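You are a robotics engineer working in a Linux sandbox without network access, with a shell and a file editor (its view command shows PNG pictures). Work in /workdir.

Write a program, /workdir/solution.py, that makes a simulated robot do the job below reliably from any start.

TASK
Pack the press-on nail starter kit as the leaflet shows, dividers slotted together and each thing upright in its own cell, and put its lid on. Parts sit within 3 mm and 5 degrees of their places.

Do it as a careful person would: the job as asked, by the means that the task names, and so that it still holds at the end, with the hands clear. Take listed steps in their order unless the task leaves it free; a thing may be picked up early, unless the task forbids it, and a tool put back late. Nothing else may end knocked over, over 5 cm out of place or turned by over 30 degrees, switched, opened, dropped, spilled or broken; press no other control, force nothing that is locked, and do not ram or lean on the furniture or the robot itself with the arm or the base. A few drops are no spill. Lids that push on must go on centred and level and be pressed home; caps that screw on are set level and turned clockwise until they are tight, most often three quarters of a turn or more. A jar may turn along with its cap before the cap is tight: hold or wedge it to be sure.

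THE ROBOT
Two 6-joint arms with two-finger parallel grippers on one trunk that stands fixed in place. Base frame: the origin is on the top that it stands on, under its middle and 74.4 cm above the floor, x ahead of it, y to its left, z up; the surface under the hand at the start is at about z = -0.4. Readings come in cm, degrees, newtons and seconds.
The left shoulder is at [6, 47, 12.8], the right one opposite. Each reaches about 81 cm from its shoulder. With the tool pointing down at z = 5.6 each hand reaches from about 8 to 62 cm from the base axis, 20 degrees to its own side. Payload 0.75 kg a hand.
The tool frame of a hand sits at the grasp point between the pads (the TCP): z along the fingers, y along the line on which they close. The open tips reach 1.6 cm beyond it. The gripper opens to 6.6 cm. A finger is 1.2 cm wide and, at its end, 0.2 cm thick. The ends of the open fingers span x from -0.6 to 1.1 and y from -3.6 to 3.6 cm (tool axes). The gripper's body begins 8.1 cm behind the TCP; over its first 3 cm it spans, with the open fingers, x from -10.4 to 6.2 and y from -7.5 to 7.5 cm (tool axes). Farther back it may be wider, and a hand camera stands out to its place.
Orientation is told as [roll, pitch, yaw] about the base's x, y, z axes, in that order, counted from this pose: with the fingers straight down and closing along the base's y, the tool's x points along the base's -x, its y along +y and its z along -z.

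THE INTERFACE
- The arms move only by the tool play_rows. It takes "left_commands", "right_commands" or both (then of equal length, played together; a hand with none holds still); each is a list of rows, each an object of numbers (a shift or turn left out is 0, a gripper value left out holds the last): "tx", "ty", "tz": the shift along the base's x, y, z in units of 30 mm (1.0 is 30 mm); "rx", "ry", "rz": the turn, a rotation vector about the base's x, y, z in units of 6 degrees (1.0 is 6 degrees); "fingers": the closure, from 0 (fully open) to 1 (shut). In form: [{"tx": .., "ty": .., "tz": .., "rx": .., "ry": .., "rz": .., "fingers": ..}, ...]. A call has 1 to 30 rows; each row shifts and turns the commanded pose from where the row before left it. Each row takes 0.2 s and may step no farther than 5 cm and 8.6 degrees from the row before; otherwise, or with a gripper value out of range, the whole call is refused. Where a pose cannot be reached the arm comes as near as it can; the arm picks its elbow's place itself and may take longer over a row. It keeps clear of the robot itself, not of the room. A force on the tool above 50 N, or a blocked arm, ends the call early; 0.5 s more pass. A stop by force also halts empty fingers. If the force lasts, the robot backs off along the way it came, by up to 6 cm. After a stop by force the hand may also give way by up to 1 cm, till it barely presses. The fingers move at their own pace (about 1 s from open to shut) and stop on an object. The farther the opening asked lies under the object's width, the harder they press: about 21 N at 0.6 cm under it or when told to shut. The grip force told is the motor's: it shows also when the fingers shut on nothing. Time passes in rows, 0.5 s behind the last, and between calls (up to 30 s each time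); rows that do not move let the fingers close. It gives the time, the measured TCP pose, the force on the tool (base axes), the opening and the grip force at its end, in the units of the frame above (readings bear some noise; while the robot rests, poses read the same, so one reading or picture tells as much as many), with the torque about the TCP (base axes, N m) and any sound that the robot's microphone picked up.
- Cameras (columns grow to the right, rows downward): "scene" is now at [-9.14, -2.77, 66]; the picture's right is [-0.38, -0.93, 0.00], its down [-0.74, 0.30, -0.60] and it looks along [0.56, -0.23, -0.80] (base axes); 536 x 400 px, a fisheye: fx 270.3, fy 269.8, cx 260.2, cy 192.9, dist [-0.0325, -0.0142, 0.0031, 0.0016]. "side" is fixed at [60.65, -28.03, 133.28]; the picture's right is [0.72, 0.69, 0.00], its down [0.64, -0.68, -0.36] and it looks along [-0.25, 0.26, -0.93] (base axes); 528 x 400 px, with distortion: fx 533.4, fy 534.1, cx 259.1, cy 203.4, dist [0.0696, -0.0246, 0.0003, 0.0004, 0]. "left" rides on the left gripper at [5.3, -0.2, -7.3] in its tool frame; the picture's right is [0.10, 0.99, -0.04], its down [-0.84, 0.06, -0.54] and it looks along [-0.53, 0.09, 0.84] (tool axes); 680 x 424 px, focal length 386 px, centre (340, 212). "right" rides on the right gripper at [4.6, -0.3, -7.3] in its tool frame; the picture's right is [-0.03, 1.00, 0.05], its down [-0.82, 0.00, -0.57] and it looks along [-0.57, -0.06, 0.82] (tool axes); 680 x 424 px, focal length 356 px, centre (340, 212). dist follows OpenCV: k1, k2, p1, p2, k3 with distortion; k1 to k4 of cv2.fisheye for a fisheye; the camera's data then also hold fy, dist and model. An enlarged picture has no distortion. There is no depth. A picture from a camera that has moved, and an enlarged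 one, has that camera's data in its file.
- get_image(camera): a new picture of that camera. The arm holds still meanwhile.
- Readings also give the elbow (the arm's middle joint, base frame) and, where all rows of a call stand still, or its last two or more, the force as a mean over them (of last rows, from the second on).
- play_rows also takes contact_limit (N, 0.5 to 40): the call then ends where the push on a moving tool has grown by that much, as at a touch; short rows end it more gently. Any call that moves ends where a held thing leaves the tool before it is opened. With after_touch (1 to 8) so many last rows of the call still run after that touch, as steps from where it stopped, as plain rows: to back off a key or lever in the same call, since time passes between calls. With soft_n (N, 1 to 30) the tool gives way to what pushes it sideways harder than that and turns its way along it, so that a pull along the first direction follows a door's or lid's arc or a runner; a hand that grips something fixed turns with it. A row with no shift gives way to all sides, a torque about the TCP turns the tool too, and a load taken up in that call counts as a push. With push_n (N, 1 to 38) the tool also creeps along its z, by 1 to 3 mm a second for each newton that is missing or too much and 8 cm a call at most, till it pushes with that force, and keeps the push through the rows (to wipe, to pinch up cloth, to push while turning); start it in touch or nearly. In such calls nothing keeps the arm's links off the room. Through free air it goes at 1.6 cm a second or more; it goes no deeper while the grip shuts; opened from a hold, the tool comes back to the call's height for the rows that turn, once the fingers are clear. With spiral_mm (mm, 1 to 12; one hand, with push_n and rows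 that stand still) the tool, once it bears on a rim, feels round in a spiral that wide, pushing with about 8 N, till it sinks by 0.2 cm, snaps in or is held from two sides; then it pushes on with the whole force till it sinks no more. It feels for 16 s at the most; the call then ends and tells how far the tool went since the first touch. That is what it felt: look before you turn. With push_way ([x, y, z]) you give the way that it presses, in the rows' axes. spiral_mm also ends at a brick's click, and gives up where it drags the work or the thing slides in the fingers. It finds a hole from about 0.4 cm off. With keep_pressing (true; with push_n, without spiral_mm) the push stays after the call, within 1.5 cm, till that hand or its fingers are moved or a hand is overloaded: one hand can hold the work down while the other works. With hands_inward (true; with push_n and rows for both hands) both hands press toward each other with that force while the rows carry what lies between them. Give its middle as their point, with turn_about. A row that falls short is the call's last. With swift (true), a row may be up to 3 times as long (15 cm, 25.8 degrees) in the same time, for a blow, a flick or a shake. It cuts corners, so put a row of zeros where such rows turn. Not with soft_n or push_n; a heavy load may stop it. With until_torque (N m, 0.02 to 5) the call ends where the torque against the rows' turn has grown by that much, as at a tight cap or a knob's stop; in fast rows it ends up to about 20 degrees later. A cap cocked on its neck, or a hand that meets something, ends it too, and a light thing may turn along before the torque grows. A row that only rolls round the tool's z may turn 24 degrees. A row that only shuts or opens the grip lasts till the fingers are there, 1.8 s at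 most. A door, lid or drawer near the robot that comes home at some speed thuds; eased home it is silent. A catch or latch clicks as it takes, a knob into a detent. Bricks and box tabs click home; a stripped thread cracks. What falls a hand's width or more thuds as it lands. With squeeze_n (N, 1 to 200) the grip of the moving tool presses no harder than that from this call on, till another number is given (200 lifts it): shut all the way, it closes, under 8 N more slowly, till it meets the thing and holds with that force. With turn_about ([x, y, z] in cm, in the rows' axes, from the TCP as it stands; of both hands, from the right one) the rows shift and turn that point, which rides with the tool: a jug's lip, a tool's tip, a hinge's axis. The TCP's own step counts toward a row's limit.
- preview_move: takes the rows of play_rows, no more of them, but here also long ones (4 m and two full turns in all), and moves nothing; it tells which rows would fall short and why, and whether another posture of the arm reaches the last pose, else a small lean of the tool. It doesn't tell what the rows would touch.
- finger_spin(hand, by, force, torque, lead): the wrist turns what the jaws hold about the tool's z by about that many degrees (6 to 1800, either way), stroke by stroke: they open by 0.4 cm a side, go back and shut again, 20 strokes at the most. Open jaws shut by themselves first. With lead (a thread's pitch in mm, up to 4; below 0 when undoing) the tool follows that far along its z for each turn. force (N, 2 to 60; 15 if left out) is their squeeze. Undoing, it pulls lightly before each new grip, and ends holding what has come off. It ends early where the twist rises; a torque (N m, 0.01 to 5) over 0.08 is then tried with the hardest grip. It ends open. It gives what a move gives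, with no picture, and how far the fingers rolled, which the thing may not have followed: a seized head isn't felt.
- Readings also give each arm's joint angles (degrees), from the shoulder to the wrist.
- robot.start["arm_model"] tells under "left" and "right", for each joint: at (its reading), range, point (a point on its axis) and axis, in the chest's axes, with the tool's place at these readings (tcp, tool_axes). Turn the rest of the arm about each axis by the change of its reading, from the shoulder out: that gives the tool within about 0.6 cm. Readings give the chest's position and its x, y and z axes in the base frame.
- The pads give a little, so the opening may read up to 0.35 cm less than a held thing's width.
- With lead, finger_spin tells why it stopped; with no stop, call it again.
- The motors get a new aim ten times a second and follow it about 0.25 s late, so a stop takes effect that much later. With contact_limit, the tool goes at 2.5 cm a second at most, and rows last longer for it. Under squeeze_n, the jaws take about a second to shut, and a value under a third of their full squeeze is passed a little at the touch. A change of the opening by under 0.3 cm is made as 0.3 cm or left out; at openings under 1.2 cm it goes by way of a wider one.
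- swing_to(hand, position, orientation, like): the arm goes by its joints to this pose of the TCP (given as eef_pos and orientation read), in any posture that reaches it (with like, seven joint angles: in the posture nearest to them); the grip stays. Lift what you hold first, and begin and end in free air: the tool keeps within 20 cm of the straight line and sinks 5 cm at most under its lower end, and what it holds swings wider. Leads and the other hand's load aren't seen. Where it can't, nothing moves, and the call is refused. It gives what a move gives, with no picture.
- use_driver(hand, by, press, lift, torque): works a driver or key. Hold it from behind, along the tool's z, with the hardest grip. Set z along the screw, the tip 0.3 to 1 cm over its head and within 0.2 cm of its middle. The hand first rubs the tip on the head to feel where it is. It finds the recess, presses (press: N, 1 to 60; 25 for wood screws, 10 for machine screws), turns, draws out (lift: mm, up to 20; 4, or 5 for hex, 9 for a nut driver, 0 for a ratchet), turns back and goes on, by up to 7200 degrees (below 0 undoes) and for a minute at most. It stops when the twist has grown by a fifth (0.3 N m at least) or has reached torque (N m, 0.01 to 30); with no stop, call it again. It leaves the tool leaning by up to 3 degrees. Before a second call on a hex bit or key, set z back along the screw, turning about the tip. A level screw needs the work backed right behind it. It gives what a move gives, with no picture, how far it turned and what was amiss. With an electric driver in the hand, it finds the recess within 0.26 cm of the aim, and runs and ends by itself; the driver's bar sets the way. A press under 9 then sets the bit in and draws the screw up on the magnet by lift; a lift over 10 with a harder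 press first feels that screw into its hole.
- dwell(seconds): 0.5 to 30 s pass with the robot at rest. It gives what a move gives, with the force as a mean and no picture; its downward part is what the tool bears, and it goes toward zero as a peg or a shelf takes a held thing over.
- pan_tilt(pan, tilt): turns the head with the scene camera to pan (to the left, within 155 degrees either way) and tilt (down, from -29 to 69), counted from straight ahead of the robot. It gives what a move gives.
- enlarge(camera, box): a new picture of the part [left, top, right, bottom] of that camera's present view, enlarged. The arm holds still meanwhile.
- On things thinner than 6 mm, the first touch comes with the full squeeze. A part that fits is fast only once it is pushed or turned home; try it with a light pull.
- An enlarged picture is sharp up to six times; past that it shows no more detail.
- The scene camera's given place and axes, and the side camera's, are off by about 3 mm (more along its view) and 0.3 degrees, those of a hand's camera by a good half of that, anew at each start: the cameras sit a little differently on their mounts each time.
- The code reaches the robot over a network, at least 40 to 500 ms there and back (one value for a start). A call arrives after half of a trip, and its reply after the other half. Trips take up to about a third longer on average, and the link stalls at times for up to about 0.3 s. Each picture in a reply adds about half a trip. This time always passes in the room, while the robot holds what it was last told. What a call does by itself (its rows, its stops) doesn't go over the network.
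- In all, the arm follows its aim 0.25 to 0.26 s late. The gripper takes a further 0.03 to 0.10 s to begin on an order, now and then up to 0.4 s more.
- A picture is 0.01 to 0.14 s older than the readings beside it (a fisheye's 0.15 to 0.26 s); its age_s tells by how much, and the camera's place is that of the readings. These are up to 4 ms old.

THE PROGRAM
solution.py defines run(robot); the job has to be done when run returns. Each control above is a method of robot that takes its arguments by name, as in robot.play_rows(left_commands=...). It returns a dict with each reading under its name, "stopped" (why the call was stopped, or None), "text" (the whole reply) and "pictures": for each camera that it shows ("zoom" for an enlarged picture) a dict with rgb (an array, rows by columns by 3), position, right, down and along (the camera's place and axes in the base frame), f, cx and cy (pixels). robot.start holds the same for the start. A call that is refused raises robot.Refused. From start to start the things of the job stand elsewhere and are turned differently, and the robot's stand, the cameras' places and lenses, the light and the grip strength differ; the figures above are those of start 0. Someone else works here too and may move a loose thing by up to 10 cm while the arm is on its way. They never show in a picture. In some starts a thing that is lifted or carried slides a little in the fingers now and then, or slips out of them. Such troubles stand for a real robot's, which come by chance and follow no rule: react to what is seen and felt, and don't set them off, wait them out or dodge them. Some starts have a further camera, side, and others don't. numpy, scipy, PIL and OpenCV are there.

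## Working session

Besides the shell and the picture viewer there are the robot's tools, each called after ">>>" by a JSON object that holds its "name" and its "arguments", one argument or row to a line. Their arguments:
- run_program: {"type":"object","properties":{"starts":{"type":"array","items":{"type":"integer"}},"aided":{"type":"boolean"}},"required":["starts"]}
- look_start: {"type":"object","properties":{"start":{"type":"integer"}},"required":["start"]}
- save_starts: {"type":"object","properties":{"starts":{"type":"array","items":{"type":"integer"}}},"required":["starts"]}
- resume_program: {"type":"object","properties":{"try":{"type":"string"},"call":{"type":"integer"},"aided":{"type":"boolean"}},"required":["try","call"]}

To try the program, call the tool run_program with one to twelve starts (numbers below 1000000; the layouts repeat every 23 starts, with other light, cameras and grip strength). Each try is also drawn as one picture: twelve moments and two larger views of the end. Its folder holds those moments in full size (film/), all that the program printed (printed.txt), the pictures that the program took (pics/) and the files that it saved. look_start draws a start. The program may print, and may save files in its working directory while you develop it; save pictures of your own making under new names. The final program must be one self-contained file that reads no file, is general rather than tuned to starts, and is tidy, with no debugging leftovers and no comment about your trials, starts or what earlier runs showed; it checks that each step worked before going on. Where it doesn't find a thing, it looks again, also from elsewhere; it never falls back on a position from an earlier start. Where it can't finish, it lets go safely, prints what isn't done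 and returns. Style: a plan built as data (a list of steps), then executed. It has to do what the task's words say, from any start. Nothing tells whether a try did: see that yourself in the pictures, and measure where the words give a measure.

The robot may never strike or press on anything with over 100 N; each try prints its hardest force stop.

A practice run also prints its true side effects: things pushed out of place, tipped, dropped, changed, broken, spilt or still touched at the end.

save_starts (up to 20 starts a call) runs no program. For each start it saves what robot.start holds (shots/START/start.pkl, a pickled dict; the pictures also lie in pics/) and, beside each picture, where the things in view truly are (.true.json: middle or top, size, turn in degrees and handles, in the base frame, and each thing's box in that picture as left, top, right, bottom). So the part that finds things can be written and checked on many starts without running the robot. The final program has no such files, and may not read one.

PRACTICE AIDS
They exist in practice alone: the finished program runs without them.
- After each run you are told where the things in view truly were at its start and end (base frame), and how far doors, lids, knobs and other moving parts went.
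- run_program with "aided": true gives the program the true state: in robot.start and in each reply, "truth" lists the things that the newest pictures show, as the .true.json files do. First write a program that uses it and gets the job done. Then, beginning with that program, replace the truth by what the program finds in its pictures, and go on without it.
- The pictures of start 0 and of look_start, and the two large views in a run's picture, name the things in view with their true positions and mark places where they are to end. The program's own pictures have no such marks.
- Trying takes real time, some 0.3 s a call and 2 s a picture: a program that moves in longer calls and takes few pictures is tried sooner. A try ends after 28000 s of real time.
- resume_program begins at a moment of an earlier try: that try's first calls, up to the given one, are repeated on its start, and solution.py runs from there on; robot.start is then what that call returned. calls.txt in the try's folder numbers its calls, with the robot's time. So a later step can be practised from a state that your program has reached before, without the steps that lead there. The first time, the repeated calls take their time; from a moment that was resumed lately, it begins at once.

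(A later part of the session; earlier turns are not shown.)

```bash
cd /workdir && cat src/40_arm.py src/45_plan.py
```

```text
# ---------------------------------------------------------------- the arms

DOWN = twist([0, 0, 0, 0, np.pi, 0])
JOINT_AXES = (2, 1, 1, 2, 1, 2)
FULL_OPENING = 6.6
TIP, PAD_MIDDLE = 1.56, 0.3

# In the tool's frame: the rail, the housing, the camera and the wrist.
BULK = Shape([block((-3, 3), (-7.8, 7.8), (-10.4, -7.4)), block((-10.8, -3), (-2.6, 2.6), (-17, -10.5)),
              block((3, 6.9), (-1.3, 1.3), (-9.6, -6.8)), block((-3.8, 2.8), (-2.8, 2.8), (-22, -10.4))])
# Cross sections of a finger: z, the span in x, and the span outward from its pad.
FINGER = np.array([(TIP, -0.23, 0.79, 0.03, 0.16), (-2.4, -1.8, 1.72, 0.48, 1.45),
                   (-4.3, -2.3, 3.0, 0.6, 2.3), (-6.5, -2.6, 3.0, 0.75, 2.65)])


def finger_points(opening, side, sections=FINGER):
    return np.array([(x, side * (opening / 2 + y), z) for z, low, high, inner, outer in sections
                     for x in (low, (low + high) / 2, high) for y in (inner, outer)])


class Trouble(Exception):
    """Something is not as it should be for going on."""


class Linkage:
    """An arm as its readings have it. Angles count from an arm that points straight up."""

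    def __init__(self, start, hand):
        model = start["arm_model"][hand]
        points = np.array([model["point"][k] for k in (1, 3, 5)] + [model["tcp"]])
        self.shoulder = start["chest position"] + points[0] @ np.array(start["chest axes"])
        self.upper, self.fore, self.hand = norm(np.diff(points, axis=0))

    def frames(self, q):
        """The frame of each joint and, last, that of the tool."""
        pose, frames = at(*self.shoulder), []
        for angle, axis, length in zip(q, JOINT_AXES, (0, self.upper, self.fore, 0, 0, self.hand)):
            frames.append(pose @ twist(angle * np.eye(6)[3 + axis]))
            pose = frames[-1] @ at(z=length)
        return np.array(frames + [pose])

    def pose(self, q):
        return self.frames(q)[-1]

    def solve(self, pose):
        """Joint angles for a tool pose; the elbow comes out straight if it is out of reach."""
        upper, fore = self.upper, self.fore
        wrist = pose[:3, 3] - self.hand * pose[:3, 2] - self.shoulder
        bend = np.arccos(np.clip((wrist @ wrist - upper ** 2 - fore ** 2) / (2 * upper * fore), -1, 1))
        lean = np.arctan2(norm(wrist[:2]), wrist[2]) - np.arctan2(fore * np.sin(bend), upper + fore * np.cos(bend))
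        swing = np.arctan2(wrist[1], wrist[0])
        rest = twist([0, 0, 0, 0, -lean - bend, 0]) @ at(yaw=-swing) @ pose
        return np.array([swing, lean, bend, np.arctan2(rest[1, 2], rest[0, 2]),
                         np.arccos(np.clip(rest[2, 2], -1, 1)), np.arctan2(rest[2, 1], -rest[2, 0])])

    def jacobian(self, q):
        """Per joint: the tool's shift in the base's axes and its turn in its own."""
        frames = self.frames(q)
        axes = frames[range(6), :3, JOINT_AXES]
        return np.hstack([np.cross(axes, frames[6, :3, 3] - frames[:6, :3, 3]), axes @ frames[6, :3, :3]]).T

    def levers(self, q):
        """The lever that the arm's weight has on each joint, in forearm lengths."""
        frames = self.frames(q)
        axes = frames[range(6), :3, JOINT_AXES]
        arms = apply(frames[6], [0, 0, -self.hand / 2]) - frames[:6, :3, 3]
        arms[1] += 0.55 * (frames[2, :3, 3] - frames[1, :3, 3])
        return (axes[:, 0] * arms[:, 1] - axes[:, 1] * arms[:, 0]) / self.fore


class Calibration:
    """Where the tool truly is for given readings; a Kalman filter fed by the hand camera."""

    OFFSET, FLEX, BASE, TOOL, LOCAL = (slice(k, k + 6) for k in range(0, 30, 6))
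    SPREAD = np.concatenate([
        np.array([0.8, 0.8, 0.8, 2.5, 2.5, 2.5]) * DEG, np.array([0, 0.4, 0.4, 1, 1, 0]) * DEG,
        [0.6] * 3 + [0.4 * DEG] * 3, [0.06] * 3 + [0.25 * DEG] * 3, [0.06] * 3 + [0.15 * DEG] * 3, [0.01]])

    def __init__(self, linkage):
        self.linkage, self.q = linkage, np.zeros(6)
        self.state, self.covariance = np.zeros(len(self.SPREAD)), np.diag(self.SPREAD ** 2)

    def pose(self, q, change=0.0):
        state = self.state + change
        pose = self.linkage.pose(q + state[self.OFFSET] + state[self.FLEX] * self.linkage.levers(q))
        pose[:3, 3] *= 1 + state[-1]
        return twist(state[self.BASE]) @ pose @ twist(state[self.TOOL] + state[self.LOCAL])

    def solve(self, pose):
        state = self.state
        pose = inverse(twist(state[self.BASE])) @ pose @ inverse(twist(state[self.TOOL] + state[self.LOCAL]))
        pose[:3, 3] /= 1 + state[-1]
        q = self.linkage.solve(pose) - state[self.OFFSET]
        return q - state[self.FLEX] * self.linkage.levers(q)

    def sensitivity(self):
        back = inverse(self.pose(self.q))
        return np.array([untwist(back @ self.pose(self.q, 1e-5 * e)) for e in np.eye(len(self.state))]).T / 1e-5

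    def predict(self, q):
        """Lets the local correction fade with the way gone. Returns the tool's pose and covariance."""
        kept = np.ones(len(self.state))
        kept[self.LOCAL] = 0.93 * np.exp(-np.sum(((q - self.q) / [0.5, 0.7, 0.7, 1, 1, 2]) ** 2))
        self.q, self.state = q, self.state * kept
        self.covariance = self.covariance * np.outer(kept, kept) + np.diag((1 - kept ** 2) * self.SPREAD ** 2)
        sensitivity = self.sensitivity()
        return self.pose(q), sensitivity @ self.covariance @ sensitivity.T

    def correct(self, pose, covariance):
        """Takes in the tool's pose and covariance from a fit that began with the prediction."""
        sensitivity = self.sensitivity()
        predicted = sensitivity @ self.covariance @ sensitivity.T
        gain = self.covariance @ sensitivity.T @ np.linalg.inv(predicted)
        self.state = self.state + gain @ untwist(inverse(self.pose(self.q)) @ pose)
        self.state = self.state + gain @ untwist(inverse(self.pose(self.q)) @ pose)
        self.covariance = self.covariance - gain @ (predicted - covariance) @ gain.T


class Motors:
    """Turns wanted joint angles into rows, leading each joint by its sag and its friction.

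    Both are learnt from the readings, and so is the commanded pose, which the robot does not tell.
    """

    SAG, FRICTION = slice(6, 12), slice(12, 18)

    def __init__(self, linkage, q):
        self.linkage = linkage
        self.state = np.r_[np.zeros(6), 0, 0.59, 0.56, 1.5, 1.5, 0, 0.26, 0.58, 0.46, 0.11, 0.1, 0.32] * DEG
        self.covariance = np.diag((0.15 * self.state) ** 2)
        self.anchor(q, 0.3)

    def anchor(self, q, doubt):
        """Guesses the commanded pose anew from where the arm rests."""
        self.command = self.linkage.pose(q + 0.8 * self.state[self.SAG] * self.linkage.levers(q))
        self.covariance = block_diag(np.diag([doubt] * 3 + [1.5 * doubt * DEG] * 3) ** 2, self.covariance[6:, 6:])
        self.direction = np.zeros(6)

    def rows(self, q, path):
        rows = []
        for aim in path:
            self.direction = np.sign(aim - q) * (np.abs(aim - q) > np.array([4, 5, 6, 8, 8, 12]) * 0.01 * DEG)
            q = np.where(self.direction, aim, q)
            lead = self.state[self.SAG] * self.linkage.levers(aim) + self.state[self.FRICTION] * self.direction
            command = self.linkage.pose(aim + lead)
            step = np.r_[(command - self.command)[:3, 3] / 3, untwist(command @ inverse(self.command))[3:] / (6 * DEG)]
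            pieces = int(max(norm(step[:3]) / 1.6, norm(step[3:]) / 1.4)) + 1
            rows += [dict(zip(("tx", "ty", "tz", "rx", "ry", "rz"), map(float, step / pieces)))] * pieces
            self.command = command
        return rows

    def learn(self, before, q):
        """Learns from how far the joints that have just moved freely trail the command."""
        to_joints = np.linalg.pinv(self.linkage.jacobian(q))
        model = np.hstack([-to_joints, np.diag(self.linkage.levers(q)), np.diag(self.direction)])
        noise = to_joints @ np.diag([0.05] * 3 + [0.1 * DEG] * 3) ** 2 @ to_joints.T + np.eye(6) * (0.11 * DEG) ** 2
        self.covariance[:6, :6] += np.diag([0.015] * 3 + [0.02 * DEG] * 3) ** 2
        surprise = wrap(self.linkage.solve(self.command) - q) - model @ self.state
        expected = model @ self.covariance @ model.T + noise
        use = ((q - before) * self.direction > 0.1 * DEG) & (surprise ** 2 < 12 * expected.diagonal())
        if use.any():
            gain = self.covariance @ model[use].T @ np.linalg.inv(expected[np.ix_(use, use)])
            self.state = self.state + gain @ surprise[use]
            self.covariance = self.covariance - gain @ model[use] @ self.covariance
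            self.command = at(*self.state[:3]) @ self.command @ twist([0, 0, 0, *self.state[3:6]])
            self.state[:6] = 0


class Arm:
    """One arm with its gripper and camera. Poses given to it are true ones."""

    def __init__(self, robot, hand):
        self.robot, self.hand = robot, hand
        self.linkage = Linkage(robot.start, hand)
        self.calibration = Calibration(self.linkage)
        self.tool = Body(np.eye(4))
        self.held, self.grasp, self.source, self.attempts = None, None, None, 0
        self.read(robot.start)
        self.motors = Motors(self.linkage, self.q)
        self.mount = inverse(self.tool.pose) @ View(robot.start["pictures"][hand]).pose
        self.rest = at(*self.linkage.shoulder * [1, 0.96, 0] + [20, 0, 28]) @ DOWN

    def read(self, reply):
        pose = at(*reply[self.hand + "_eef_pos"])
        pose[:3, :3] = Rotation.from_euler("xyz", reply[self.hand + "_orientation"], degrees=True).as_matrix()
        self.q = self.linkage.solve(pose @ DOWN)
        self.tool.pose = self.calibration.pose(self.q)
        self.opening = reply[self.hand + "_gripper_width"]

    def play(self, rows, **options):
        try:
            reply = self.robot.play_rows(**{self.hand + "_commands": rows}, **options)
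            self.read(reply)
            reason = reply["stopped"]
        except self.robot.Refused as refusal:
            reason = refusal
        if reason:
            self.motors.anchor(self.q, 1.0)
            raise Trouble(f"the {self.hand} arm stopped: {reason}")

    def follow(self, path, touching=False):
        """Goes through these joint angles, one row each."""
        before = self.q
        rows = self.motors.rows(self.q, path)
        for first in range(0, len(rows), 30):
            self.play(rows[first:first + 30])
        if np.abs(wrap(self.q - path[-1])).max() > 8 * DEG:
            self.motors.anchor(self.q, 1.0)
            raise Trouble(f"the {self.hand} arm fell short")
        if not touching:
            self.motors.learn(before, self.q)

    def line(self, start, end, pace):
        """Joint angles along a straight line, at a pace in cm a row."""
        shift, turn = end[:3, 3] - start[:3, 3], untwist(inverse(start) @ end)[3:]
        count = int(max(norm(shift), norm(turn) * 20) / pace) + 1
        return [self.calibration.solve(at(*share * shift) @ start @ twist([0, 0, 0, *share * turn]))
                for share in np.arange(1, count + 1) / count]

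    def move(self, pose, pace=1.0, touching=False):
        self.follow(self.line(self.tool.pose, pose, pace), touching)

    def align(self, pose, points, play, offset=np.eye(4), pace=1.0):
        """Brings a frame, offset from the tool, to a pose, until its points are right within a play along its axes."""
        self.move(pose @ inverse(offset), pace)
        goal, extra = self.calibration.solve(pose @ inverse(offset)), np.zeros(6)
        for patience in np.linspace(1, 1.8, 10):
            if np.all(np.abs(apply(inverse(pose) @ self.tool.pose @ offset, points) - points) < np.multiply(play, patience)):
                break
            before = self.q
            self.follow([goal + extra])
            stuck = (goal - self.q) * np.sign(goal - before) > 0.5 * np.abs(goal - before)
            extra = np.clip(extra + 0.6 * (goal - self.q), -0.3 * DEG, 0.3 * DEG) * stuck

    def set_fingers(self, opening):
        if abs(opening - self.opening) > 0.15:
            self.play([{"fingers": float(np.clip(1 - opening / FULL_OPENING, 0, 1))}])

    def shut(self, grasp):
        """Grips. A thick thing is met slowly first, so that it is not jolted."""
        for squeeze in (5, grasp.squeeze) if grasp.width > 0.6 else (grasp.squeeze,):
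            self.play([{"fingers": 1.0}], squeeze_n=squeeze)

    def grips(self, grasp):
        return max(0.25 * grasp.width, grasp.width - 0.45) < self.opening < grasp.width + 0.3

    def view(self):
        view = View(self.robot.get_image(camera=self.hand)["pictures"][self.hand])
        view.pose, view.parent = self.mount, self.tool
        return view

    def hide_fingers(self, view, margin):
        for side, sections in itertools.product(SIDES, zip(FINGER, FINGER[1:])):
            view.hide(apply(self.tool.pose, finger_points(self.opening, side, sections)), margin)

    def hide(self, view):
        """Marks what the whole arm covers in a head view."""
        self.hide_fingers(view, 0.002 * view.f)
        for solid in BULK.solids:
            view.hide(apply(self.tool.pose, solid), 0.002 * view.f)
        joints = self.linkage.frames(self.q)[[1, 2, 4], :3, 3]
        ball = 4.5 * unit(np.array(list(itertools.product((-1, 0, 1), repeat=3))))
        for ends in (joints[:2], joints[1:]):
            view.hide((ends[:, None] + ball).reshape(-1, 3), 1)

    def find_mount(self):
        """Corrects the camera's place on the gripper by the outlines of the open fingers."""
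        view, scene = self.view(), Scene()
        scene.ground, scene.tones["finger"] = tone(np.full((2, 2, 3), 170)), tone([COLOURS["finger"]] * 2)
        fingers = Body(np.eye(4), Shape([(finger_points(self.opening, s, FINGER[:2]), "finger") for s in SIDES]), self.tool)
        for side in SIDES:
            view.hide(apply(self.tool.pose, finger_points(self.opening, side, FINGER[1:])), 8)
        fit(scene, [(view, fingers)], {view: np.diag([0.16] * 3 + [0.2 * DEG] * 3) ** 2}, (26, 18, 12, 8, 5, 3, 2, 2))
        found = support(view, scene.edges(view, fingers), 2.5).mean() > 0.5
        if found:
            self.mount = view.pose
        return found


# ---------------------------------------------------------------- choosing grasps and ways

# pose: the tool in the part's frame; opening: of the fingers before and after they hold it; squeeze: in N.
Grasp = namedtuple("Grasp", "pose width opening squeeze", defaults=[200])
# A pose to leave a part in, at an extra cost, coming down by some rise.
End = namedtuple("End", "extra pose rise step")
# before: the other arm's route to the source, if that is in the air.
Route = namedtuple("Route", "cost arm grasp source destination end before", defaults=[None] * 6)
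BULK_POINTS = np.vstack([np.linspace(*BULK.points[ends], 6) for ends in BULK.ends])
FINGER_SECTIONS = np.vstack([np.linspace(*FINGER[:2], 10), np.linspace(*FINGER[1:3], 4)[1:], FINGER[3]])
PADS = at(PAD_MIDDLE, 0, TIP - 0.6)


def alike(part, pose):
    """All poses in which the part looks as it does in this one."""
    turns = part.kind.turns or 24
    return [pose @ at(yaw=2 * np.pi * k / turns) for k in range(turns)]


def both_fingers(opening, sections=FINGER_SECTIONS):
    return np.vstack([finger_points(opening, side, sections) for side in SIDES])


def grasps(part, any_way):
    """The ways of holding a part: from above by its grips, or any way that its shape allows."""
    flips = (0, np.pi) if part.kind.turns == 1 or any_way and part.kind.turns == 2 else (0,)
    grips, tilts = part.kind.grips, (0, 12, -12, 24, -24, 34, -34)
    if any_way:
        grips, tilts = grips + part.kind.spare_grips, range(-180, 180, 10)
    for grip, flip, tilt in itertools.product(grips, flips, tilts):
        spot = at(*(part.scale - 1) * grip.spot[:3, 3]) @ grip.spot @ at(yaw=flip)
        pose = spot @ twist([0, 0, 0, 0, tilt * DEG, 0]) @ DOWN @ at(-PAD_MIDDLE, 0, grip.depth - TIP)
        width = grip.width * part.scale
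        if part.shape.distance(apply(pose, np.vstack([both_fingers(width + 0.2), BULK_POINTS]))).min() > 0:
            yield Grasp(pose, width, max(width + 0.7, 1.3), 6 if grip is EDGE_GRIP else 200)


def clearance(points, obstacles, enough):
    """The least distance from these points to the obstacles, up to what is enough."""
    for body in obstacles:
        near = points[norm(points - body.middle()) < body.shape.radius + enough]
        if len(near):
            enough = min(enough, body.shape.distance(apply(inverse(body.world()), near)).min())
    return enough


def strain(arm, pose):
    """How awkward a tool pose is for an arm; infinite if it is out of its range."""
    _, _, bend, roll, pitch, spin = np.abs(arm.calibration.solve(pose)) / DEG
    if not (24 < bend < 135 and roll < 110 and 22 < pitch < 119 and spin < 165):
        return np.inf
    return (max(45 - bend, 0) / 12) ** 2 + (max(35 - pitch, 0) / 10) ** 2 + (max(spin - 150, 0) / 15) ** 2


def gripper_shape(opening):
    return Shape([(solid, None) for solid in BULK.solids]
                 + [(finger_points(opening, side, ends), None) for side in SIDES for ends in zip(FINGER, FINGER[1:])])


def crowding(pose, opening, obstacles):
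    """How poor a tool pose is for the room that it leaves; infinite if there is none."""
    finger_room = clearance(apply(pose, both_fingers(opening)), obstacles, 0.6)
    bulk_room = clearance(apply(pose, BULK_POINTS), obstacles, 2.5)
    if finger_room < -0.15 or bulk_room < 0.6:
        return np.inf
    return ((0.6 - finger_room) / 0.4) ** 4 + (2.5 - bulk_room) ** 2


class Planner:
    """Weighs the ways of moving one part, with everything else where it is now."""

    def __init__(self, scene, arms, part):
        self.arms, self.part, self.costs = arms, part, {}
        table = Body(at(z=scene.table), Shape([block((-20, 90), (-70, 70), (-5, -0.2))]))
        self.obstacles = scene.others(part) + [Body(np.eye(4), STANDS), table]

    def cost(self, arm, pose, opening, rise):
        """How poor a pose is for gripping or letting go, if the tool must rise so far from it."""
        key = (arm.hand, pose.round(3).tobytes(), opening, rise)
        if key not in self.costs:
            lean = np.arccos(np.clip(-pose[2, 2], -1, 1))
            cost = max(strain(arm, pose), strain(arm, at(z=rise) @ pose)) if lean < 62 * DEG else np.inf
            if cost < np.inf:
                housing_in_view = max(unit(pose[:2, 3] + [9, 0]) @ unit(pose[:2, 0]) + 0.4, 0)
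                cost += crowding(pose, opening, self.obstacles) + (lean / (28 * DEG)) ** 2
                cost += 1.2 * housing_in_view ** 2 + 0.1 * (1 + pose[0, 0])
            self.costs[key] = cost
        return self.costs[key]

    def best_end(self, arm, grasp, ends):
        """The least cost of a grasp at any of the ends, with the part's pose and the end for it."""
        return min(((end.extra + self.cost(arm, pose @ grasp.pose, grasp.opening, end.rise), pose, end)
                    for end in ends for pose in alike(self.part, end.pose)), key=FIRST)

    def takes(self, source, holder):
        """The beginnings of all routes from a pose, the cheapest first."""
        if holder:
            return [Route(0, holder, holder.grasp._replace(pose=inverse(self.part.pose)), source)]
        routes = []
        for arm, grasp in itertools.product(self.arms, grasps(self.part, source[2, 2] < np.cos(4 * DEG))):
            cost, start, _ = self.best_end(arm, grasp, [End(0, source, 7.0, None)])
            if cost < np.inf:
                routes.append(Route(cost, arm, grasp, start))
        return sorted(routes, key=FIRST)

    def finished(self, take, ends):
        cost, destination, end = self.best_end(take.arm, take.grasp, ends)
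        return take._replace(cost=take.cost + cost, destination=destination, end=end)

    def route(self, source, ends, holder=None):
        """The best arm and grasp for taking the part from a pose to one of the ends."""
        best = Route(np.inf)
        for take in self.takes(source, holder):
            if take.cost < best.cost:
                best = min(best, self.finished(take, ends), key=FIRST)
        return best

    def relay(self, source, ends, holder=None):
        """The best route on which one hand holds the part out in the air, and the other takes it on."""
        best, onward = Route(np.inf), {}
        meeting = at(23, 0, 13 + self.part.shape.radius)
        for give in self.takes(source, holder)[:40]:
            taker = next(arm for arm in self.arms if arm is not give.arm)
            if taker not in onward:
                onward[taker] = [self.finished(Route(0, taker, grasp), ends) for grasp in grasps(self.part, False)]
            giver = Body(give.grasp.pose, gripper_shape(give.grasp.opening))
            for route, turn in itertools.product(onward[taker], alike(self.part, np.eye(4))):
                tool = turn @ route.grasp.pose
                if give.cost + route.cost < best.cost and abs(tool[:3, 2] @ giver.pose[:3, 2]) < 0.6:
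                    up = -unit(tool[:3, 2] + giver.pose[:3, 2])
                    left = unit(giver.pose[:3, 2] - tool[:3, 2]) * np.sign(taker.linkage.shoulder[1])
                    pose = meeting @ block_diag([np.cross(left, up), left, up], 1) @ at(*-self.part.shape.middle)
                    cost = give.cost + route.cost + crowding(tool, route.grasp.opening, [giver])
                    cost += strain(give.arm, pose @ giver.pose) + strain(taker, pose @ tool)
                    relay = route._replace(cost=cost, source=pose @ turn, before=give._replace(destination=pose))
                    best = min(best, relay, key=FIRST)
        return best._replace(cost=best.cost + 10)


def sweep(arm, start, end):
    """Joint angles for a smooth swing between two poses that does not dip on the way."""
    first, last = arm.calibration.solve(start), arm.calibration.solve(end)
    turn = np.abs(last - first) / DEG
    count = int(1.3 * max(norm(end[:3, 3] - start[:3, 3]) / 3.8, (turn[0] + turn[5]) / 8, turn.max() / 7)) + 1
    path = []
    for time in np.arange(1, count + 1) / count:
        share = time - np.sin(2 * np.pi * time) / 20
        pose = arm.calibration.pose(first + share * (last - first))
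        pose[2, 3] = start[2, 3] + share * (end[2, 3] - start[2, 3])
        path.append(arm.calibration.solve(pose))
    return path


def way(scene, arm, end):
    """Joint angles that take the tool up, over everything and clear of the leaflet, and down to a pose."""
    load = both_fingers(arm.opening, FINGER)
    if arm.held:
        load = np.vstack([load, apply(arm.held.pose, arm.held.shape.points)])
    standing = scene.others(arm.tool)
    tall = [body for body in standing if body.name == "leaflet"] + [Body(np.eye(4), STANDS)]
    top = max([body.points()[:, 2].max() for body in standing if body not in tall], default=0)
    start = arm.tool.pose
    first, last = (at(z=max(top + 2 - apply(pose, load)[:, 2].min(), 0)) @ pose for pose in (start, end))
    best = (-np.inf, None)
    for back in (0, 5, 10, 15):
        turning_x = max(first[0, 3], last[0, 3]) - back
        stops = [first] + [at(x=turning_x - pose[0, 3]) @ pose for pose in (first, last) if pose[0, 3] > turning_x] + [last]
        path = [q for ends in zip(stops, stops[1:]) for q in sweep(arm, *ends)]
        room = [clearance(apply(arm.calibration.pose(q), np.vstack([load, BULK_POINTS])), tall, 3.0) for q in path]
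        best = max(best, (min(room) - 0.05 * back, path), key=FIRST)
        if min(room) == 3.0:
            break
    rise = arm.line(start, first, 1.2) if first[2, 3] > start[2, 3] else []
    sink = arm.line(last, end, 1.2) if last[2, 3] > end[2, 3] else []
    return rise + best[1] + sink
```

```bash
cd /workdir && sed -n 1,300p src/50_job.py
```

```text
# ---------------------------------------------------------------- the plan

# Put a part on a base, at a goal in the base's frame, passing through gates on the way down.
# Let go at some height above the goal; below 0 the part is pressed home.
Step = namedtuple("Step", "part base goal gates release", defaults=[-0.3])
# At this height above its goal the part enters something narrow, with so much play along its
# x and y. It may have more room there if it is skewed by some yaw or shifted along its x.
Gate = namedtuple("Gate", "height play skew shift", defaults=[0.0, 0.0])

CELL_THINGS = ["glue", "oil", "buffer block", "lotion", "base coat", "top coat", "remover", "glitter"]
CASES = ["red case", "blue case"]
# Where the leaflet's panels 4, 5 and 7 show what is in each cell and pocket, from left to right.
CELL_SPOTS = [(805, 155), (846, 163), (885, 168), (927, 183), (73, 407), (115, 416), (156, 430), (198, 440)]
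POCKET_SPOTS = [(585, 368), (658, 385)]


def make_plan(cells, pockets):
    """The leaflet's steps in nominal sizes, in stages that are each checked before the next."""
    snug = (0.06, 0.06)
    ribs = Gate(3.2, (0.15, 0.09))
    slot = [Gate(6.2, (0.1, 0.2), skew=20 * DEG), ribs, Gate(1.6, (0.1, 0.12))]
    cell = [Gate(6.2, (0.2, 0.2)), Gate(1.1, (0.15, 0.15))]
    return [
        [Step("long divider", "box", at(0, 0, FLOOR), [Gate(6.2, (0.12, 0.3), skew=14 * DEG), ribs])],
        [Step(f"short divider {k + 1}", "box", at(x * PITCH, 0, FLOOR, 90 * DEG), slot)
         for k, x in enumerate((0, 1, -1))],
        [Step(name, "box", at((k % 4 - 1.5) * PITCH, (0.5 - k // 4) * PITCH, FLOOR), cell, 0.12)
         for k, name in enumerate(cells)],
        [Step("upper tier", "box", at(0, 0, RIM - 0.45), [Gate(0.45, snug)])],
        [Step(name, "upper tier", at(side * 4.55, 0, 0.8),
              [Gate(2.3, (0.1, 0.15), shift=side * 0.25), Gate(0.65, snug, shift=-side * 0.08)])
         for side, name in zip((-1, 1), pockets)],
        [Step("lid", "upper tier", at(0, 0, 1.35), [Gate(1.7, snug)], -0.8)],
    ]


def read_leaflet(scene, view, leaflet, spots, names):
    """Which of the named things the leaflet shows at each spot, by their colours."""
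    patches = [apply(leaflet.pose, on_leaflet(square_grid(6, 2) + spot) * leaflet.scale) for spot in spots]
    seen = np.median(tone(lookup(view.rgb, view.project(patches))), 1)
    known = np.array([scene.tones[KINDS[name].solids[0][1]][1] for name in names])
    return [names[k] for k in linear_sum_assignment(norm((seen[:, None] - known)[..., 1:]) ** 2)[1]]


# ---------------------------------------------------------------- keeping track of things

def corners(part):
    """The corners of a part's bounding box; those at even places are the lower ones."""
    return np.array(block(*zip(part.shape.low, part.shape.high))[0])


def follow_slide(scene, views, part, frame, angle):
    """Slides a part in a frame's x-z plane and turns it about its y axis, if the views clearly ask for that."""
    pitches = np.unique(square_grid(angle, 0.16 / part.shape.radius))
    poses = [frame @ twist([0, 0, 0, 0, pitch, 0]) @ inverse(frame) @ part.world() for pitch in pitches]
    shifts = np.insert(square_grid(1.2, 0.12), 1, 0, axis=1) @ frame[:3, :3].T
    scores, count = np.zeros((len(poses), len(shifts))), 0
    for view in views:
        edges = scene.edges(view, part, 3 + part.shape.radius / 2)
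        slope_map = slopes(view, 0.05 * view.f / norm(part.middle() - view.world()[:3, 3]))
        count += len(edges.local)
        for k, pose in enumerate(poses if len(edges.local) else []):
            points = apply(pose, edges.local)
            normal = across(view, points, edges.along @ pose[:3, :3].T)[1]
            pixels = view.project(points + shifts[:, None])
            scores[k] += edge_scores(slope_map, pixels, normal, edges.step) * len(points)
    change = np.hypot(pitches[:, None] * part.shape.radius, norm(shifts))
    scores *= 1 - 0.1 * change
    k, j = np.unravel_index(scores.argmax(), scores.shape)
    scene.debug = (scores[change < 0.2].max(), scores[k, j], count, change[k, j])
    slid = scores[k, j] > max(5 + 1.3 * scores[change < 0.2].max(), 8 + 0.2 * count)
    if slid:
        part.place(at(*shifts[j]) @ poses[k])
    return slid


class Bench:
    """The robot, and what it knows of the things before it."""

    def __init__(self, robot):
        self.robot, self.scene = robot, Scene()
        self.arms = [Arm(robot, "left"), Arm(robot, "right")]
        self.parts = {name: Part(name, 1.0 if name == "leaflet" else 0.96) for name in KINDS}
        self.head, self.astray = None, set()
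        self.last_in_order, self.last_points = None, {}

    def holder(self, part):
        return next((arm for arm in self.arms if arm.held is part), None)

    def missing(self):
        return [part for part in self.parts.values() if part not in self.scene.bodies]

    def stack(self, part):
        """The part and those that it stands on, from the bottom up."""
        return [*self.stack(part.parent), part] if isinstance(part, Part) else []

    def park(self, arm):
        if norm((arm.tool.pose - arm.rest)[:3, 3]) > 5:
            arm.follow(way(self.scene, arm, arm.rest))

    def travel(self, arm, pose, beside=None):
        """Brings an arm to a pose, with the other one parked unless it is to stay beside it."""
        for other in self.arms:
            if other not in (arm, beside):
                self.park(other)
        arm.follow(way(self.scene, arm, pose))

    def overview(self):
        for arm in self.arms:
            self.park(arm)
        return self.head.panorama()

    def survey(self):
        """Finds the leaflet and the box, whose size gives that of the kit, and then the other parts."""
        scene, leaflet, box = self.scene, self.parts["leaflet"], self.parts["box"]
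        for pan, tilt in ((0, 55), (8, 50), (-8, 60)):
            self.head, scene.bodies = Head(self.robot, pan, tilt), []
            view = self.overview()
            map_ground(scene, view)
            for part, finder in ((leaflet, find_leaflet), (box, find)):
                if finder(scene, view, part) > PRESENT:
                    size_up(scene, view, part)
                    scene.bodies.append(part)
            if len(scene.bodies) == 2:
                break
        else:
            raise Trouble("the box or the leaflet is not in sight")
        for part in self.missing():
            part.resize(box.scale)
        self.search(view, [part for part in self.missing() if part.kind is not SHORT_DIVIDER])
        for part in self.missing():
            part.pose = self.parts["long divider"].pose
        self.search(view, self.missing())
        for part in scene.bodies:
            learn_tones(scene, view, part)
        self.note(view)

    def search(self, view, wanted, least=PRESENT):
        """Looks all over a head view for parts that stand on the table or a tray."""
        scene = self.scene
        for part in wanted:
            last_seen = part.pose
            if find(scene, view, part) > least:
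                scene.bodies.append(part)
            else:
                part.pose = last_seen
        for part in wanted:
            if part in scene.bodies:
                set_height(view, part, scene.table if part.name == "box" else ground_level(scene, view, part))
                fit_level(scene, view, part, 1, 0, 0.1, (3, 2))

    def hover(self, arm, point, yaw, height):
        """Brings a hand camera to where it looks at a point, or as near as the arm easily reaches."""
        shoulder = arm.linkage.shoulder[:2]
        reach = point[:2] - 5 * np.array([np.cos(yaw), np.sin(yaw)]) - shoulder
        reach = np.maximum(reach, (10, -np.inf))
        self.travel(arm, at(*shoulder + unit(reach) * np.clip(norm(reach), 24, 54), height, yaw) @ DOWN)

    def peer(self, point, turn):
        """A view of a point from the nearer empty hand, turned aside from the line of its arm."""
        arm = min(self.arms, key=lambda arm: (bool(arm.held), norm(point - arm.linkage.shoulder)))
        x, y, _ = point - arm.linkage.shoulder
        self.hover(arm, point, np.arctan2(y, max(x, 10)) + turn, 14 + point[2] / 2)
        view = self.head.balanced(self.hand_view(arm))
        view.attach(None)
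        fit(self.scene, [(view, part) for part in self.scene.bodies[1:]], {view: spread(view, 0.1, 0.1, 0.3 * DEG, 0.3 * DEG)})
        return view

    def hunt(self, panorama, part):
        """Looks for a part in any pose with the hand cameras: where it seems to be, and then elsewhere."""
        scene, box, earlier = self.scene, self.parts["box"], copy.deepcopy(self.last_in_order)
        if part in self.last_points:
            earlier.hide(self.last_points[part], 1)
        sightings, guessed, tried = Sightings(scene, part, panorama, earlier), [part.pose], []
        if find(scene, panorama, part) and sightings.merit() > PRESENT:
            guessed.insert(0, part.pose)
        lookouts = [apply(pose, part.shape.middle) for pose in guessed]
        lookouts += list(box.middle() + [(0, 0, 0), (0, 22, 0), (0, -22, 0), (8, 0, 0)])
        best, part.lit = (1.3 * PRESENT, guessed[-1]), 0.0
        for lookout in lookouts:
            sightings.add(self.peer(lookout * [1, 1, 0.5], 0))
            tried.append(sightings.likeliest(lookout, tried))
            for side in SIDES:
                sightings.add(self.peer(tried[-1], side * 90 * DEG))
            best = max(best, (sightings.pin_down(tried[-1], guessed), part.pose), key=FIRST)
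            if best[0] > 2 * PRESENT:
                break
        part.pose = best[1]
        if part.pose is not guessed[-1]:
            scene.bodies.append(part)
            self.astray.add(part)
            if np.all(np.abs(apply(inverse(box.pose), part.middle()))[:2] < box.shape.high[:2]):
                part.attach(box)

    def note(self, view):
        """Keeps a panorama in which all is in order, to tell later what has changed."""
        map_ground(self.scene, view)
        self.last_in_order, self.last_points = view, {part: part.points() for part in self.scene.bodies}

    def lose(self, part, astray=True):
        """Notes that a part has to be looked for. If it is astray, it may have tumbled."""
        self.scene.bodies.remove(part)
        part.attach(None)
        if astray:
            self.astray.add(part)

    def take_stock(self):
        """Checks, with the arms aside, that all is where it is thought to be, and looks for what is not."""
        view, box = self.overview(), self.parts["box"]
        for part in self.scene.bodies[1:]:
            if not part.parent and not self.locate(view, part):
                self.lose(part, astray=False)
        self.search(view, [part for part in self.missing() if part not in self.astray], 1.8 * PRESENT)
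        self.search(view, [part for part in self.missing() if part is box])
        close = self.head_view([box], 3)
        for part in self.scene.load(box):
            if "divider" not in part.name and part not in self.astray:
                fit(self.scene, [(close, part)], {part: self.looseness(part)})
        for part in self.missing():
            if part is not box:
                self.hunt(view, part)
        self.search(view, self.missing())
        if not self.missing() and not self.astray:
            self.note(view)

    def locate(self, view, part):
        """Follows a standing part to its place nearby. False if a head view has a good sight of it not being there."""
        scene, turns = self.scene, part.has_yaw()
        if shown_pixels(scene, view, part)[2] < min(0.4, 2 / part.shape.radius):
            return True
        found = [(PRESENT * (0.8 + 0.06 * part.shape.radius), part.pose)]
        fit_level(scene, view, part, 0.3, 0, 3 * DEG * turns)
        found.append((presence(scene, view, part), part.pose))
        if found[1][0] < 0.4:
            level = part.foot()
            settle(scene, view, part, 1.5, np.arange(-10, 11, 2) * DEG if turns else [0])
            set_height(view, part, level)
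            fit_level(scene, view, part, 0.3, 0, 3 * DEG * turns)
            found.append((presence(scene, view, part) - 0.05, part.pose))
        part.pose = max(found, key=FIRST)[1]
        return part.pose is not found[0][1]

    def head_view(self, parts, margin=1.5):
        """An enlarged view of these parts, with what the arms cover marked."""
        points = np.vstack([apply(part.world(), corners(part)) for part in parts])
        view = self.head.zoom(np.vstack([points + margin, points - margin]))
        for arm in self.arms:
            arm.hide(view)
        return view

    def hand_view(self, arm):
        view = arm.view()
        arm.hide_fingers(view, 7)
        for other in self.arms:
            if other is not arm and other.held:
                other.hide(view)
        return view

    def looseness(self, part):
        """How far a part may be from where it is thought to be, as a covariance."""
        if part in self.astray:
            return spread(part, 0.25, 0.15, 3 * DEG, 3 * DEG * part.has_yaw())
        if part.parent in self.scene.bodies and part.name not in CELL_THINGS:
            return spread(part, 0.05, 0.12, 1.5 * DEG, 1 * DEG)
        if not self.holder(part):
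            # The fuller the box, the more often its height has been measured.
            doubt = 0.25 if part.parent else 1 / len(self.scene.load(part))
            return spread(part, 0.25, 0.12 * doubt, 0.3 * DEG * doubt, 2 * DEG * part.has_yaw())
        to_part = inverse(part.pose)
        transfer = np.array([untwist(to_part @ twist(1e-4 * e) @ part.pose) for e in np.eye(6)]).T / 1e-4
        transfer[5] *= bool(part.kind.turns)
        slide = np.diag([0.15, 0.04, 0.15, 0.7 * DEG, 2 * DEG, 0.7 * DEG])
        return transfer @ slide ** 2 @ transfer.T + 1e-8 * np.eye(6)

    def look(self, arm, parts, rival=None, in_free_air=False):
        """Measures the tool and these parts in one fit to the hand camera and the head camera.

        The parts are a stack from the bottom up, or one that the last is held over.
        A rival is another pose that the last may have.
        """
        scene, head, hand = self.scene, self.head_view(parts), self.hand_view(arm)
        standing, last = [part for part in parts if part is not arm.held], parts[-1]
        for part in standing:
            if not part.parent and part not in self.astray and not self.locate(head, part):
                self.lose(part, astray=False)
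                raise Trouble(f"the {part.name} is not where it was")
        arm.tool.pose, covariance = arm.calibration.predict(arm.q)
        before = {body: body.pose for body in [arm.tool, *parts]}
        if covariance[3:, 3:].trace() > (1.5 * DEG) ** 2 and standing:
            swivel(scene, hand, standing, 8 * DEG)
        elif in_free_air:
            follow_slide(scene, (hand, head), last, arm.tool.pose @ PADS, 25 * DEG)
        elif last is arm.held:
            parts = parts if last.kind.turns else standing
        elif parts == [last] or last.name in CELL_THINGS:
            level = at(*last.middle()) @ twist([0, 0, 0, np.pi / 2, 0, 0])
            follow_slide(scene, (hand, head), last, level, 8 * DEG * last.has_yaw())
        free = {arm.tool: covariance} | {part: self.looseness(part) for part in parts if part is last or not part.parent}
```

```bash
cd /workdir && sed -n 300,600p src/50_job.py; cat src/drop.py
```

```text
        free = {arm.tool: covariance} | {part: self.looseness(part) for part in parts if part is last or not part.parent}
        sights = list(itertools.product((hand, head), parts))
        fitted = fit(scene, sights, free, (12, 10, 8, 5, 3, 2), {arm.tool: before[arm.tool]})
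        if rival is not None:
            first = (1.15 * clarity(scene, (hand, head), [last]), last.pose)
            last.pose = rival
            fit(scene, [(hand, last), (head, last)], {last: free[last]})
            last.pose = max(first, (clarity(scene, (hand, head), [last]), last.pose), key=FIRST)[1]
        packed = last.parent in standing
        if clarity(scene, [hand], standing) < 0.25 or packed and clarity(scene, (hand, head), [last]) < 0.21:
            for body in free:
                body.pose = before[body]
            if standing == self.stack(last) and not self.holder(last):
                self.lose(last)
            raise Trouble(f"the hand camera does not show the {standing[-1].name}")
        arm.calibration.correct(arm.tool.pose, fitted[arm.tool])

    def calibrate(self, arm):
        """Looks at the things on the arm's side, and at the box, from several postures."""
        side, box = np.sign(arm.linkage.shoulder[1]), self.parts["box"]
        own = [part for part in self.scene.bodies[1:] if side * (part.middle() - box.middle())[1] > 12] or [box]
        mounted = arm.find_mount()
        for parts, yaw, height in ((own, 0, 18), (own, 50, 12), (own, -80, 15), ([box], -80, 13), ([box], 0, 15)):
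            self.hover(arm, np.mean([part.middle() for part in parts], 0), side * yaw * DEG, height)
            mounted = mounted or arm.find_mount()
            self.look(arm, parts)

    def free_spots(self, part):
        """Poses on the bare table, between the arms, where a part can wait for another grasp."""
        scene, view = self.scene, self.head.reference
        steep = norm(slopes(view, 1.0).reshape(*view.clear.shape, -1))
        cell = 0.25
        rough = lookup(cv2.dilate(steep, np.ones((3, 3))), map_pixels(view, scene.table, cell)) > 0.1
        room = ndimage.distance_transform_edt(~rough) * cell
        rows, columns = np.nonzero(room[::4, ::4] > 1.5)
        places = MAP_CORNER + np.c_[columns, rows]
        stretch = np.max([norm(places - arm.linkage.shoulder[:2]) for arm in self.arms], 0)
        order = np.argsort(stretch + 3 * np.maximum(13 - norm(places), 0))
        foot = np.array(list(itertools.product(*np.linspace(part.shape.low, part.shape.high, 5).T[:2], [0])))
        others = scene.others(part)
        spots = []
        for place, yaw in itertools.product(places[order[:600]], np.array([90, 60, 120]) * DEG):
            pose = at(*place, scene.table, yaw)
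            points = apply(pose, foot)
            if (len(spots) < 8 and all(norm(spot[:2, 3] - place) > 3.5 for spot in spots)
                    and lookup(room, (points[:, :2] - MAP_CORNER) / cell).min() > 1.0
                    and clearance(points + UP, others, 2.0) == 2.0):
                spots.append(pose)
        return spots


# ---------------------------------------------------------------- doing the job

# Where to aim, beside a gate's middle, in one attempt after the other.
NUDGES = 0.08 * np.array([(0, 0), (0, 0), (0, 0), (1, 0), (0, 1), (-1, 0), (0, -1)])


class Job(Bench):
    def goal(self, step):
        """A step's goal at the kit's true size, as a frame that rides on its base."""
        goal = Body(step.goal.copy(), parent=self.parts.get(step.base))
        goal.pose[:3, 3] *= goal.parent.scale if goal.parent else 1
        return goal

    def is_done(self, step, within):
        part, goal = self.parts[step.part], self.goal(step)
        if part.parent is not goal.parent:
            return False
        miss = inverse(goal.pose) @ part.pose
        angle = norm(untwist(miss)[3:6 if part.kind.turns else 5])
        distance = norm((apply(miss, part.shape.middle) - part.shape.middle) * [1, 1, 0.8])
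        return distance + 0.08 * (part in self.astray) < within and angle < 4 * DEG

    def grip(self, part, route):
        """Closes a hand on a part that stands somewhere, or that the other hand holds out."""
        arm, grasp = route.arm, route.grasp
        part.place(max(alike(part, part.world()), key=lambda pose: np.vdot(pose[:3, :3], route.source[:3, :3])))

        def short_of(distance):
            return part.world() @ grasp.pose @ at(z=-distance)

        tips = both_fingers(grasp.opening, FINGER[:1])
        slant = 1 / max(-short_of(0)[2, 2], 0.7)
        arm.set_fingers(FULL_OPENING)
        self.travel(arm, short_of(5.5 * slant), beside=self.holder(part))
        self.look(arm, self.stack(part))
        arm.set_fingers(grasp.opening)
        arm.align(short_of(2.2 * slant), tips, (0.3, 0.15, 0.4))
        arm.align(short_of(0), tips, (0.15, 0.06 if grasp.width < 1 else 0.1, 0.2), pace=0.6)
        arm.shut(grasp)
        if not arm.grips(grasp):
            if not self.holder(part):
                self.lose(part)
            raise Trouble(f"the fingers did not get the {part.name}")
        part.attach(arm.tool)
        part.pose = twist(untwist(part.pose @ grasp.pose) * [1, 0, 1, 0, 1, 0]) @ inverse(grasp.pose)
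        arm.held, arm.grasp, arm.source, arm.attempts = part, grasp, part.world(), 0
        self.astray.discard(part)
        part.lit = 0.0

    def pick(self, part, route):
        self.grip(part, route)
        arm, lifted = route.arm, at(z=1.2) @ route.arm.tool.pose
        arm.follow(arm.line(arm.tool.pose, lifted, 0.25) + arm.line(lifted, at(z=3) @ lifted, 0.8))
        self.look(arm, [part], in_free_air=True)

    def hand_over(self, part, route):
        giver = route.before.arm
        self.travel(giver, route.before.destination @ inverse(part.pose))
        self.look(giver, [part], in_free_air=True)
        self.grip(part, route)
        giver.held = None
        giver.set_fingers(giver.grasp.opening)
        giver.move(giver.tool.pose @ at(z=-8), 0.6)
        giver.set_fingers(FULL_OPENING)
        self.look(route.arm, [part], in_free_air=True)

    def let_go(self, arm, base):
        """Leaves the held part on a base. The fingers open wide only when they are above both."""
        top = max(part.points()[:, 2].max() for part in [arm.held, *self.stack(base)])
        arm.held.attach(base)
        arm.held = None
        arm.set_fingers(arm.grasp.opening)
        tip = apply(arm.tool.pose, [0, 0, TIP])
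        free = arm.tool.pose @ at(z=max(top + 2.2 - tip[2], 6) / min(arm.tool.pose[2, 2], -0.7))
        free[2, 3] = max(free[2, 3], top + 3)
        aside = free @ at(y=2.5 * np.sign((arm.linkage.shoulder - free[:3, 3]) @ free[:3, 1]))
        arm.follow(arm.line(arm.tool.pose, free, 0.6) + arm.line(free, aside, 1.0))
        arm.set_fingers(FULL_OPENING)

    def seat(self, arm, step, goal):
        """Lowers the held part through a step's gates to its goal, and lets go."""
        part, feet, supports = arm.held, corners(arm.held)[::2], self.stack(goal.parent)

        def above(height, gate=Gate(0, 0), nudge=(0, 0)):
            return goal.world() @ at(*nudge) @ at(gate.shift, 0, height, gate.skew)

        def entry(gates):
            return above(gates[0].height + 1.4, gates[0]) @ inverse(part.pose)

        def bring(pose, pace=0.4):
            arm.move(pose @ inverse(part.pose), pace, touching=True)

        gates = min(([gate._replace(height=gate.height * part.scale, skew=side * gate.skew) for gate in step.gates]
                     for side in SIDES), key=lambda gates: strain(arm, entry(gates)))
        nudges = {gate: iter(NUDGES) for gate in gates}
        self.travel(arm, entry(gates))
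        self.look(arm, [*supports, part], in_free_air=True)
        first_seen = goal.world()
        while norm((goal.world() - first_seen)[:3, 3]) < 1.2:
            heights = apply(inverse(goal.world()) @ part.world(), feet)[:, 2]
            gate = next((gate for gate in gates if gate.height < heights.max() + 0.17), None)
            if gate is None:
                if step.release > 0:
                    arm.align(above(step.release), np.zeros(3), (0.06, 0.06, 0.12), part.pose, 0.4)
                else:
                    bring(above(step.release))
                self.let_go(arm, goal.parent)
                released, part.pose = part.pose, goal.pose
                self.look(arm, [*supports, part], released)
                return
            if heights.min() < gate.height + 0.25:
                bring(above(gate.height + 0.9))
                self.look(arm, [*supports, part], in_free_air=gate is gates[0])
            nudge = next(nudges[gate], None)
            if nudge is None:
                break
            arm.align(above(gate.height + 0.5, gate, nudge), feet, (*gate.play, 0.25), part.pose, 0.6)
            bring(above(max(gate.height - 0.8, -0.25), gate, nudge))
            if gate.skew:
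                bring(above(gate.height - 1.6), 0.6)
            self.look(arm, [*supports, part], in_free_air=len(gates) == 1)
        raise Trouble(f"the {part.name} does not go in")

    def waiting_places(self, step):
        """Steps that leave the part where it can be grasped anew, each with its cost."""
        part = self.parts[step.part]
        places = [(9 if "divider" in part.name else 3, Step(step.part, None, spot, [Gate(0.5, (0.2, 0.2))]))
                  for spot in self.free_spots(part)]
        if part.kind is SHORT_DIVIDER:
            taken = [other.pose[0, 3] for other in self.scene.bodies if other.kind is part.kind and other.parent]
            places += [(2, step._replace(goal=at(x, 0, FLOOR, 90 * DEG)))
                       for x in (-PITCH, PITCH) if all(abs(x - other) > 2 for other in taken)]
        return places

    def carry_out(self, step):
        """Brings a part to its goal or, if no grasp serves for that, to a place where another one does."""
        part = self.parts[step.part]
        for name in (step.part, step.base):
            if self.parts[name] in self.missing():
                raise Trouble(f"the {name} is not in sight")

        def end(extra, step):
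            return End(extra, self.goal(step).world(), step.gates[0].height + 2, step)

        planner, holder = Planner(self.scene, self.arms, part), self.holder(part)
        ends = [end(20 if holder and holder.attempts > 1 else 0, step)]
        if planner.route(part.world(), ends, holder).cost > 7:
            ends += [end(extra + planner.route(end(0, wait).pose, [end(0, step)]).cost, wait)
                     for extra, wait in self.waiting_places(step)]
        route = planner.route(part.world(), ends, holder)
        if route.cost > 20:
            route = min(route, planner.relay(part.world(), ends, holder), key=FIRST)
        if route.cost == np.inf:
            raise Trouble(f"no arm can bring the {part.name} to its place")
        goal = self.goal(route.end.step)
        goal.place(route.destination)
        if not holder:
            self.pick(part, route.before or route)
        if route.before:
            self.hand_over(part, route)
        route.arm.attempts += 1
        self.seat(route.arm, route.end.step, goal)
        part.pose = min(alike(part, part.pose), key=lambda pose: abs(yaw_of(inverse(step.goal) @ pose)))

    def achieve(self, step, within):
        for _ in range(3):
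            if not self.is_done(step, within):
                self.carry_out(step)

    def free_hands(self):
        """Notes what has slipped away, and draws the empty hands back and opens them."""
        for arm in self.arms:
            arm.read(self.robot.dwell(seconds=0.5))
            if arm.held and arm.opening < max(0.25 * arm.grasp.width, arm.grasp.width - 0.5):
                self.lose(arm.held)
                arm.held = None
            if not arm.held and arm.opening < FULL_OPENING - 0.3:
                arm.set_fingers(max(arm.opening + 0.5, 1.3))
                arm.move(arm.tool.pose @ at(z=-4))
                self.park(arm)
                arm.set_fingers(FULL_OPENING)

    def put_aside(self):
        """Sets down what the hands hold, on the bare table or where it came from, and parks them."""
        self.free_hands()
        for arm in self.arms:
            if arm.held:
                ends = [End(0, spot, 2.0, None) for spot in self.free_spots(arm.held) or [arm.source]]
                route = Planner(self.scene, self.arms, arm.held).route(arm.held.world(), ends, arm)
                self.travel(arm, (route.destination if route.arm else arm.source) @ inverse(arm.held.pose))
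                self.let_go(arm, None)
            self.park(arm)

    def persist(self, action, *arguments):
        """Does something; after trouble, it takes stock and tries again."""
        for attempt in range(5):
            try:
                if attempt:
                    self.free_hands()
                    self.take_stock()
                return action(*arguments)
            except Trouble as trouble:
                last = trouble
        raise last

    def complete(self, stage):
        """Carries out the steps of a stage until a check of them all finds them done.

        A step that fails for good is taken up again after the others, which may have been in its way.
        """
        reason = "a part does not stay in its place"
        for within in (0.2, 0.25, 0.3):
            for step in stage:
                try:
                    self.persist(self.achieve, step, within)
                except Trouble as trouble:
                    reason = trouble
                    self.put_aside()
            self.persist(self.take_stock)
            if all(self.is_done(step, within + 0.05) for step in stage):
                return
        raise Trouble(reason)


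def run(robot):
    job, plan = Job(robot), make_plan(CELL_THINGS, CASES)
    try:
        job.survey()
        view, leaflet = job.head.reference, job.parts["leaflet"]
        plan = make_plan(read_leaflet(job.scene, view, leaflet, CELL_SPOTS, CELL_THINGS),
                         read_leaflet(job.scene, view, leaflet, POCKET_SPOTS, CASES))
        for arm in reversed(job.arms):
            job.persist(job.calibrate, arm)
        while plan:
            job.complete(plan[0])
            plan.pop(0)
    except Trouble as trouble:
        undone = [step.part for stage in plan for step in stage if not job.is_done(step, 0.3)]
        print(f"Stopped because {trouble}. Not packed: {', '.join(undone)}.")
        with contextlib.suppress(Trouble):
            job.persist(job.put_aside)


# ---- practice only: lets things fall on purpose, to exercise the recovery
_D={'rng':None,'plan':{}}
_ODDS={'div':.35,'cell':.2,'big':.4}
def _dpick(o,job,part,route):
    if _D['rng'] is None: _D['rng']=np.random.default_rng(int(abs(sum(job.robot.start['left_eef_pos']))*100))
    R=_D['rng']
    if part.name not in _D['plan']:
        p=_ODDS['div' if 'divider' in part.name else 'cell' if part.name in CELL_THINGS else 'big']
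        _D['plan'][part.name]=[int(R.choice([0,1,1,1,1,2])),R.uniform(.15,1)] if R.random()<p else None
    return o(job,part,route)
_wrap(Job,'pick',_dpick)
def _dfollow(o,arm,path,*a,**k):
    d=arm.held and _D['plan'].get(arm.held.name)
    if d and d[0]==0:
        _D['plan'][arm.held.name]=None; n=min(int(d[1]*len(path)),len(path)-1)
        rows=[dict(r) for r in arm.motors.rows(arm.q,path[:n+3])]; rows[min(n,len(rows)-1)]['fingers']=float(max(0,1-(arm.opening+1.0)/6.6))
        for f in range(0,len(rows),30): arm.play(rows[f:f+30])
        _T('DROP',arm.held.name[:3],n,len(path),arm.held.middle().round(0).tolist())
        arm.follow(arm.line(arm.tool.pose,at(z=4)@arm.tool.pose,1.0)); arm.play([{'fingers':1.0}])
        raise Trouble('dropped')
    if d: d[0]-=1
    return o(arm,path,*a,**k)
_wrap(Arm,'follow',_dfollow)
```

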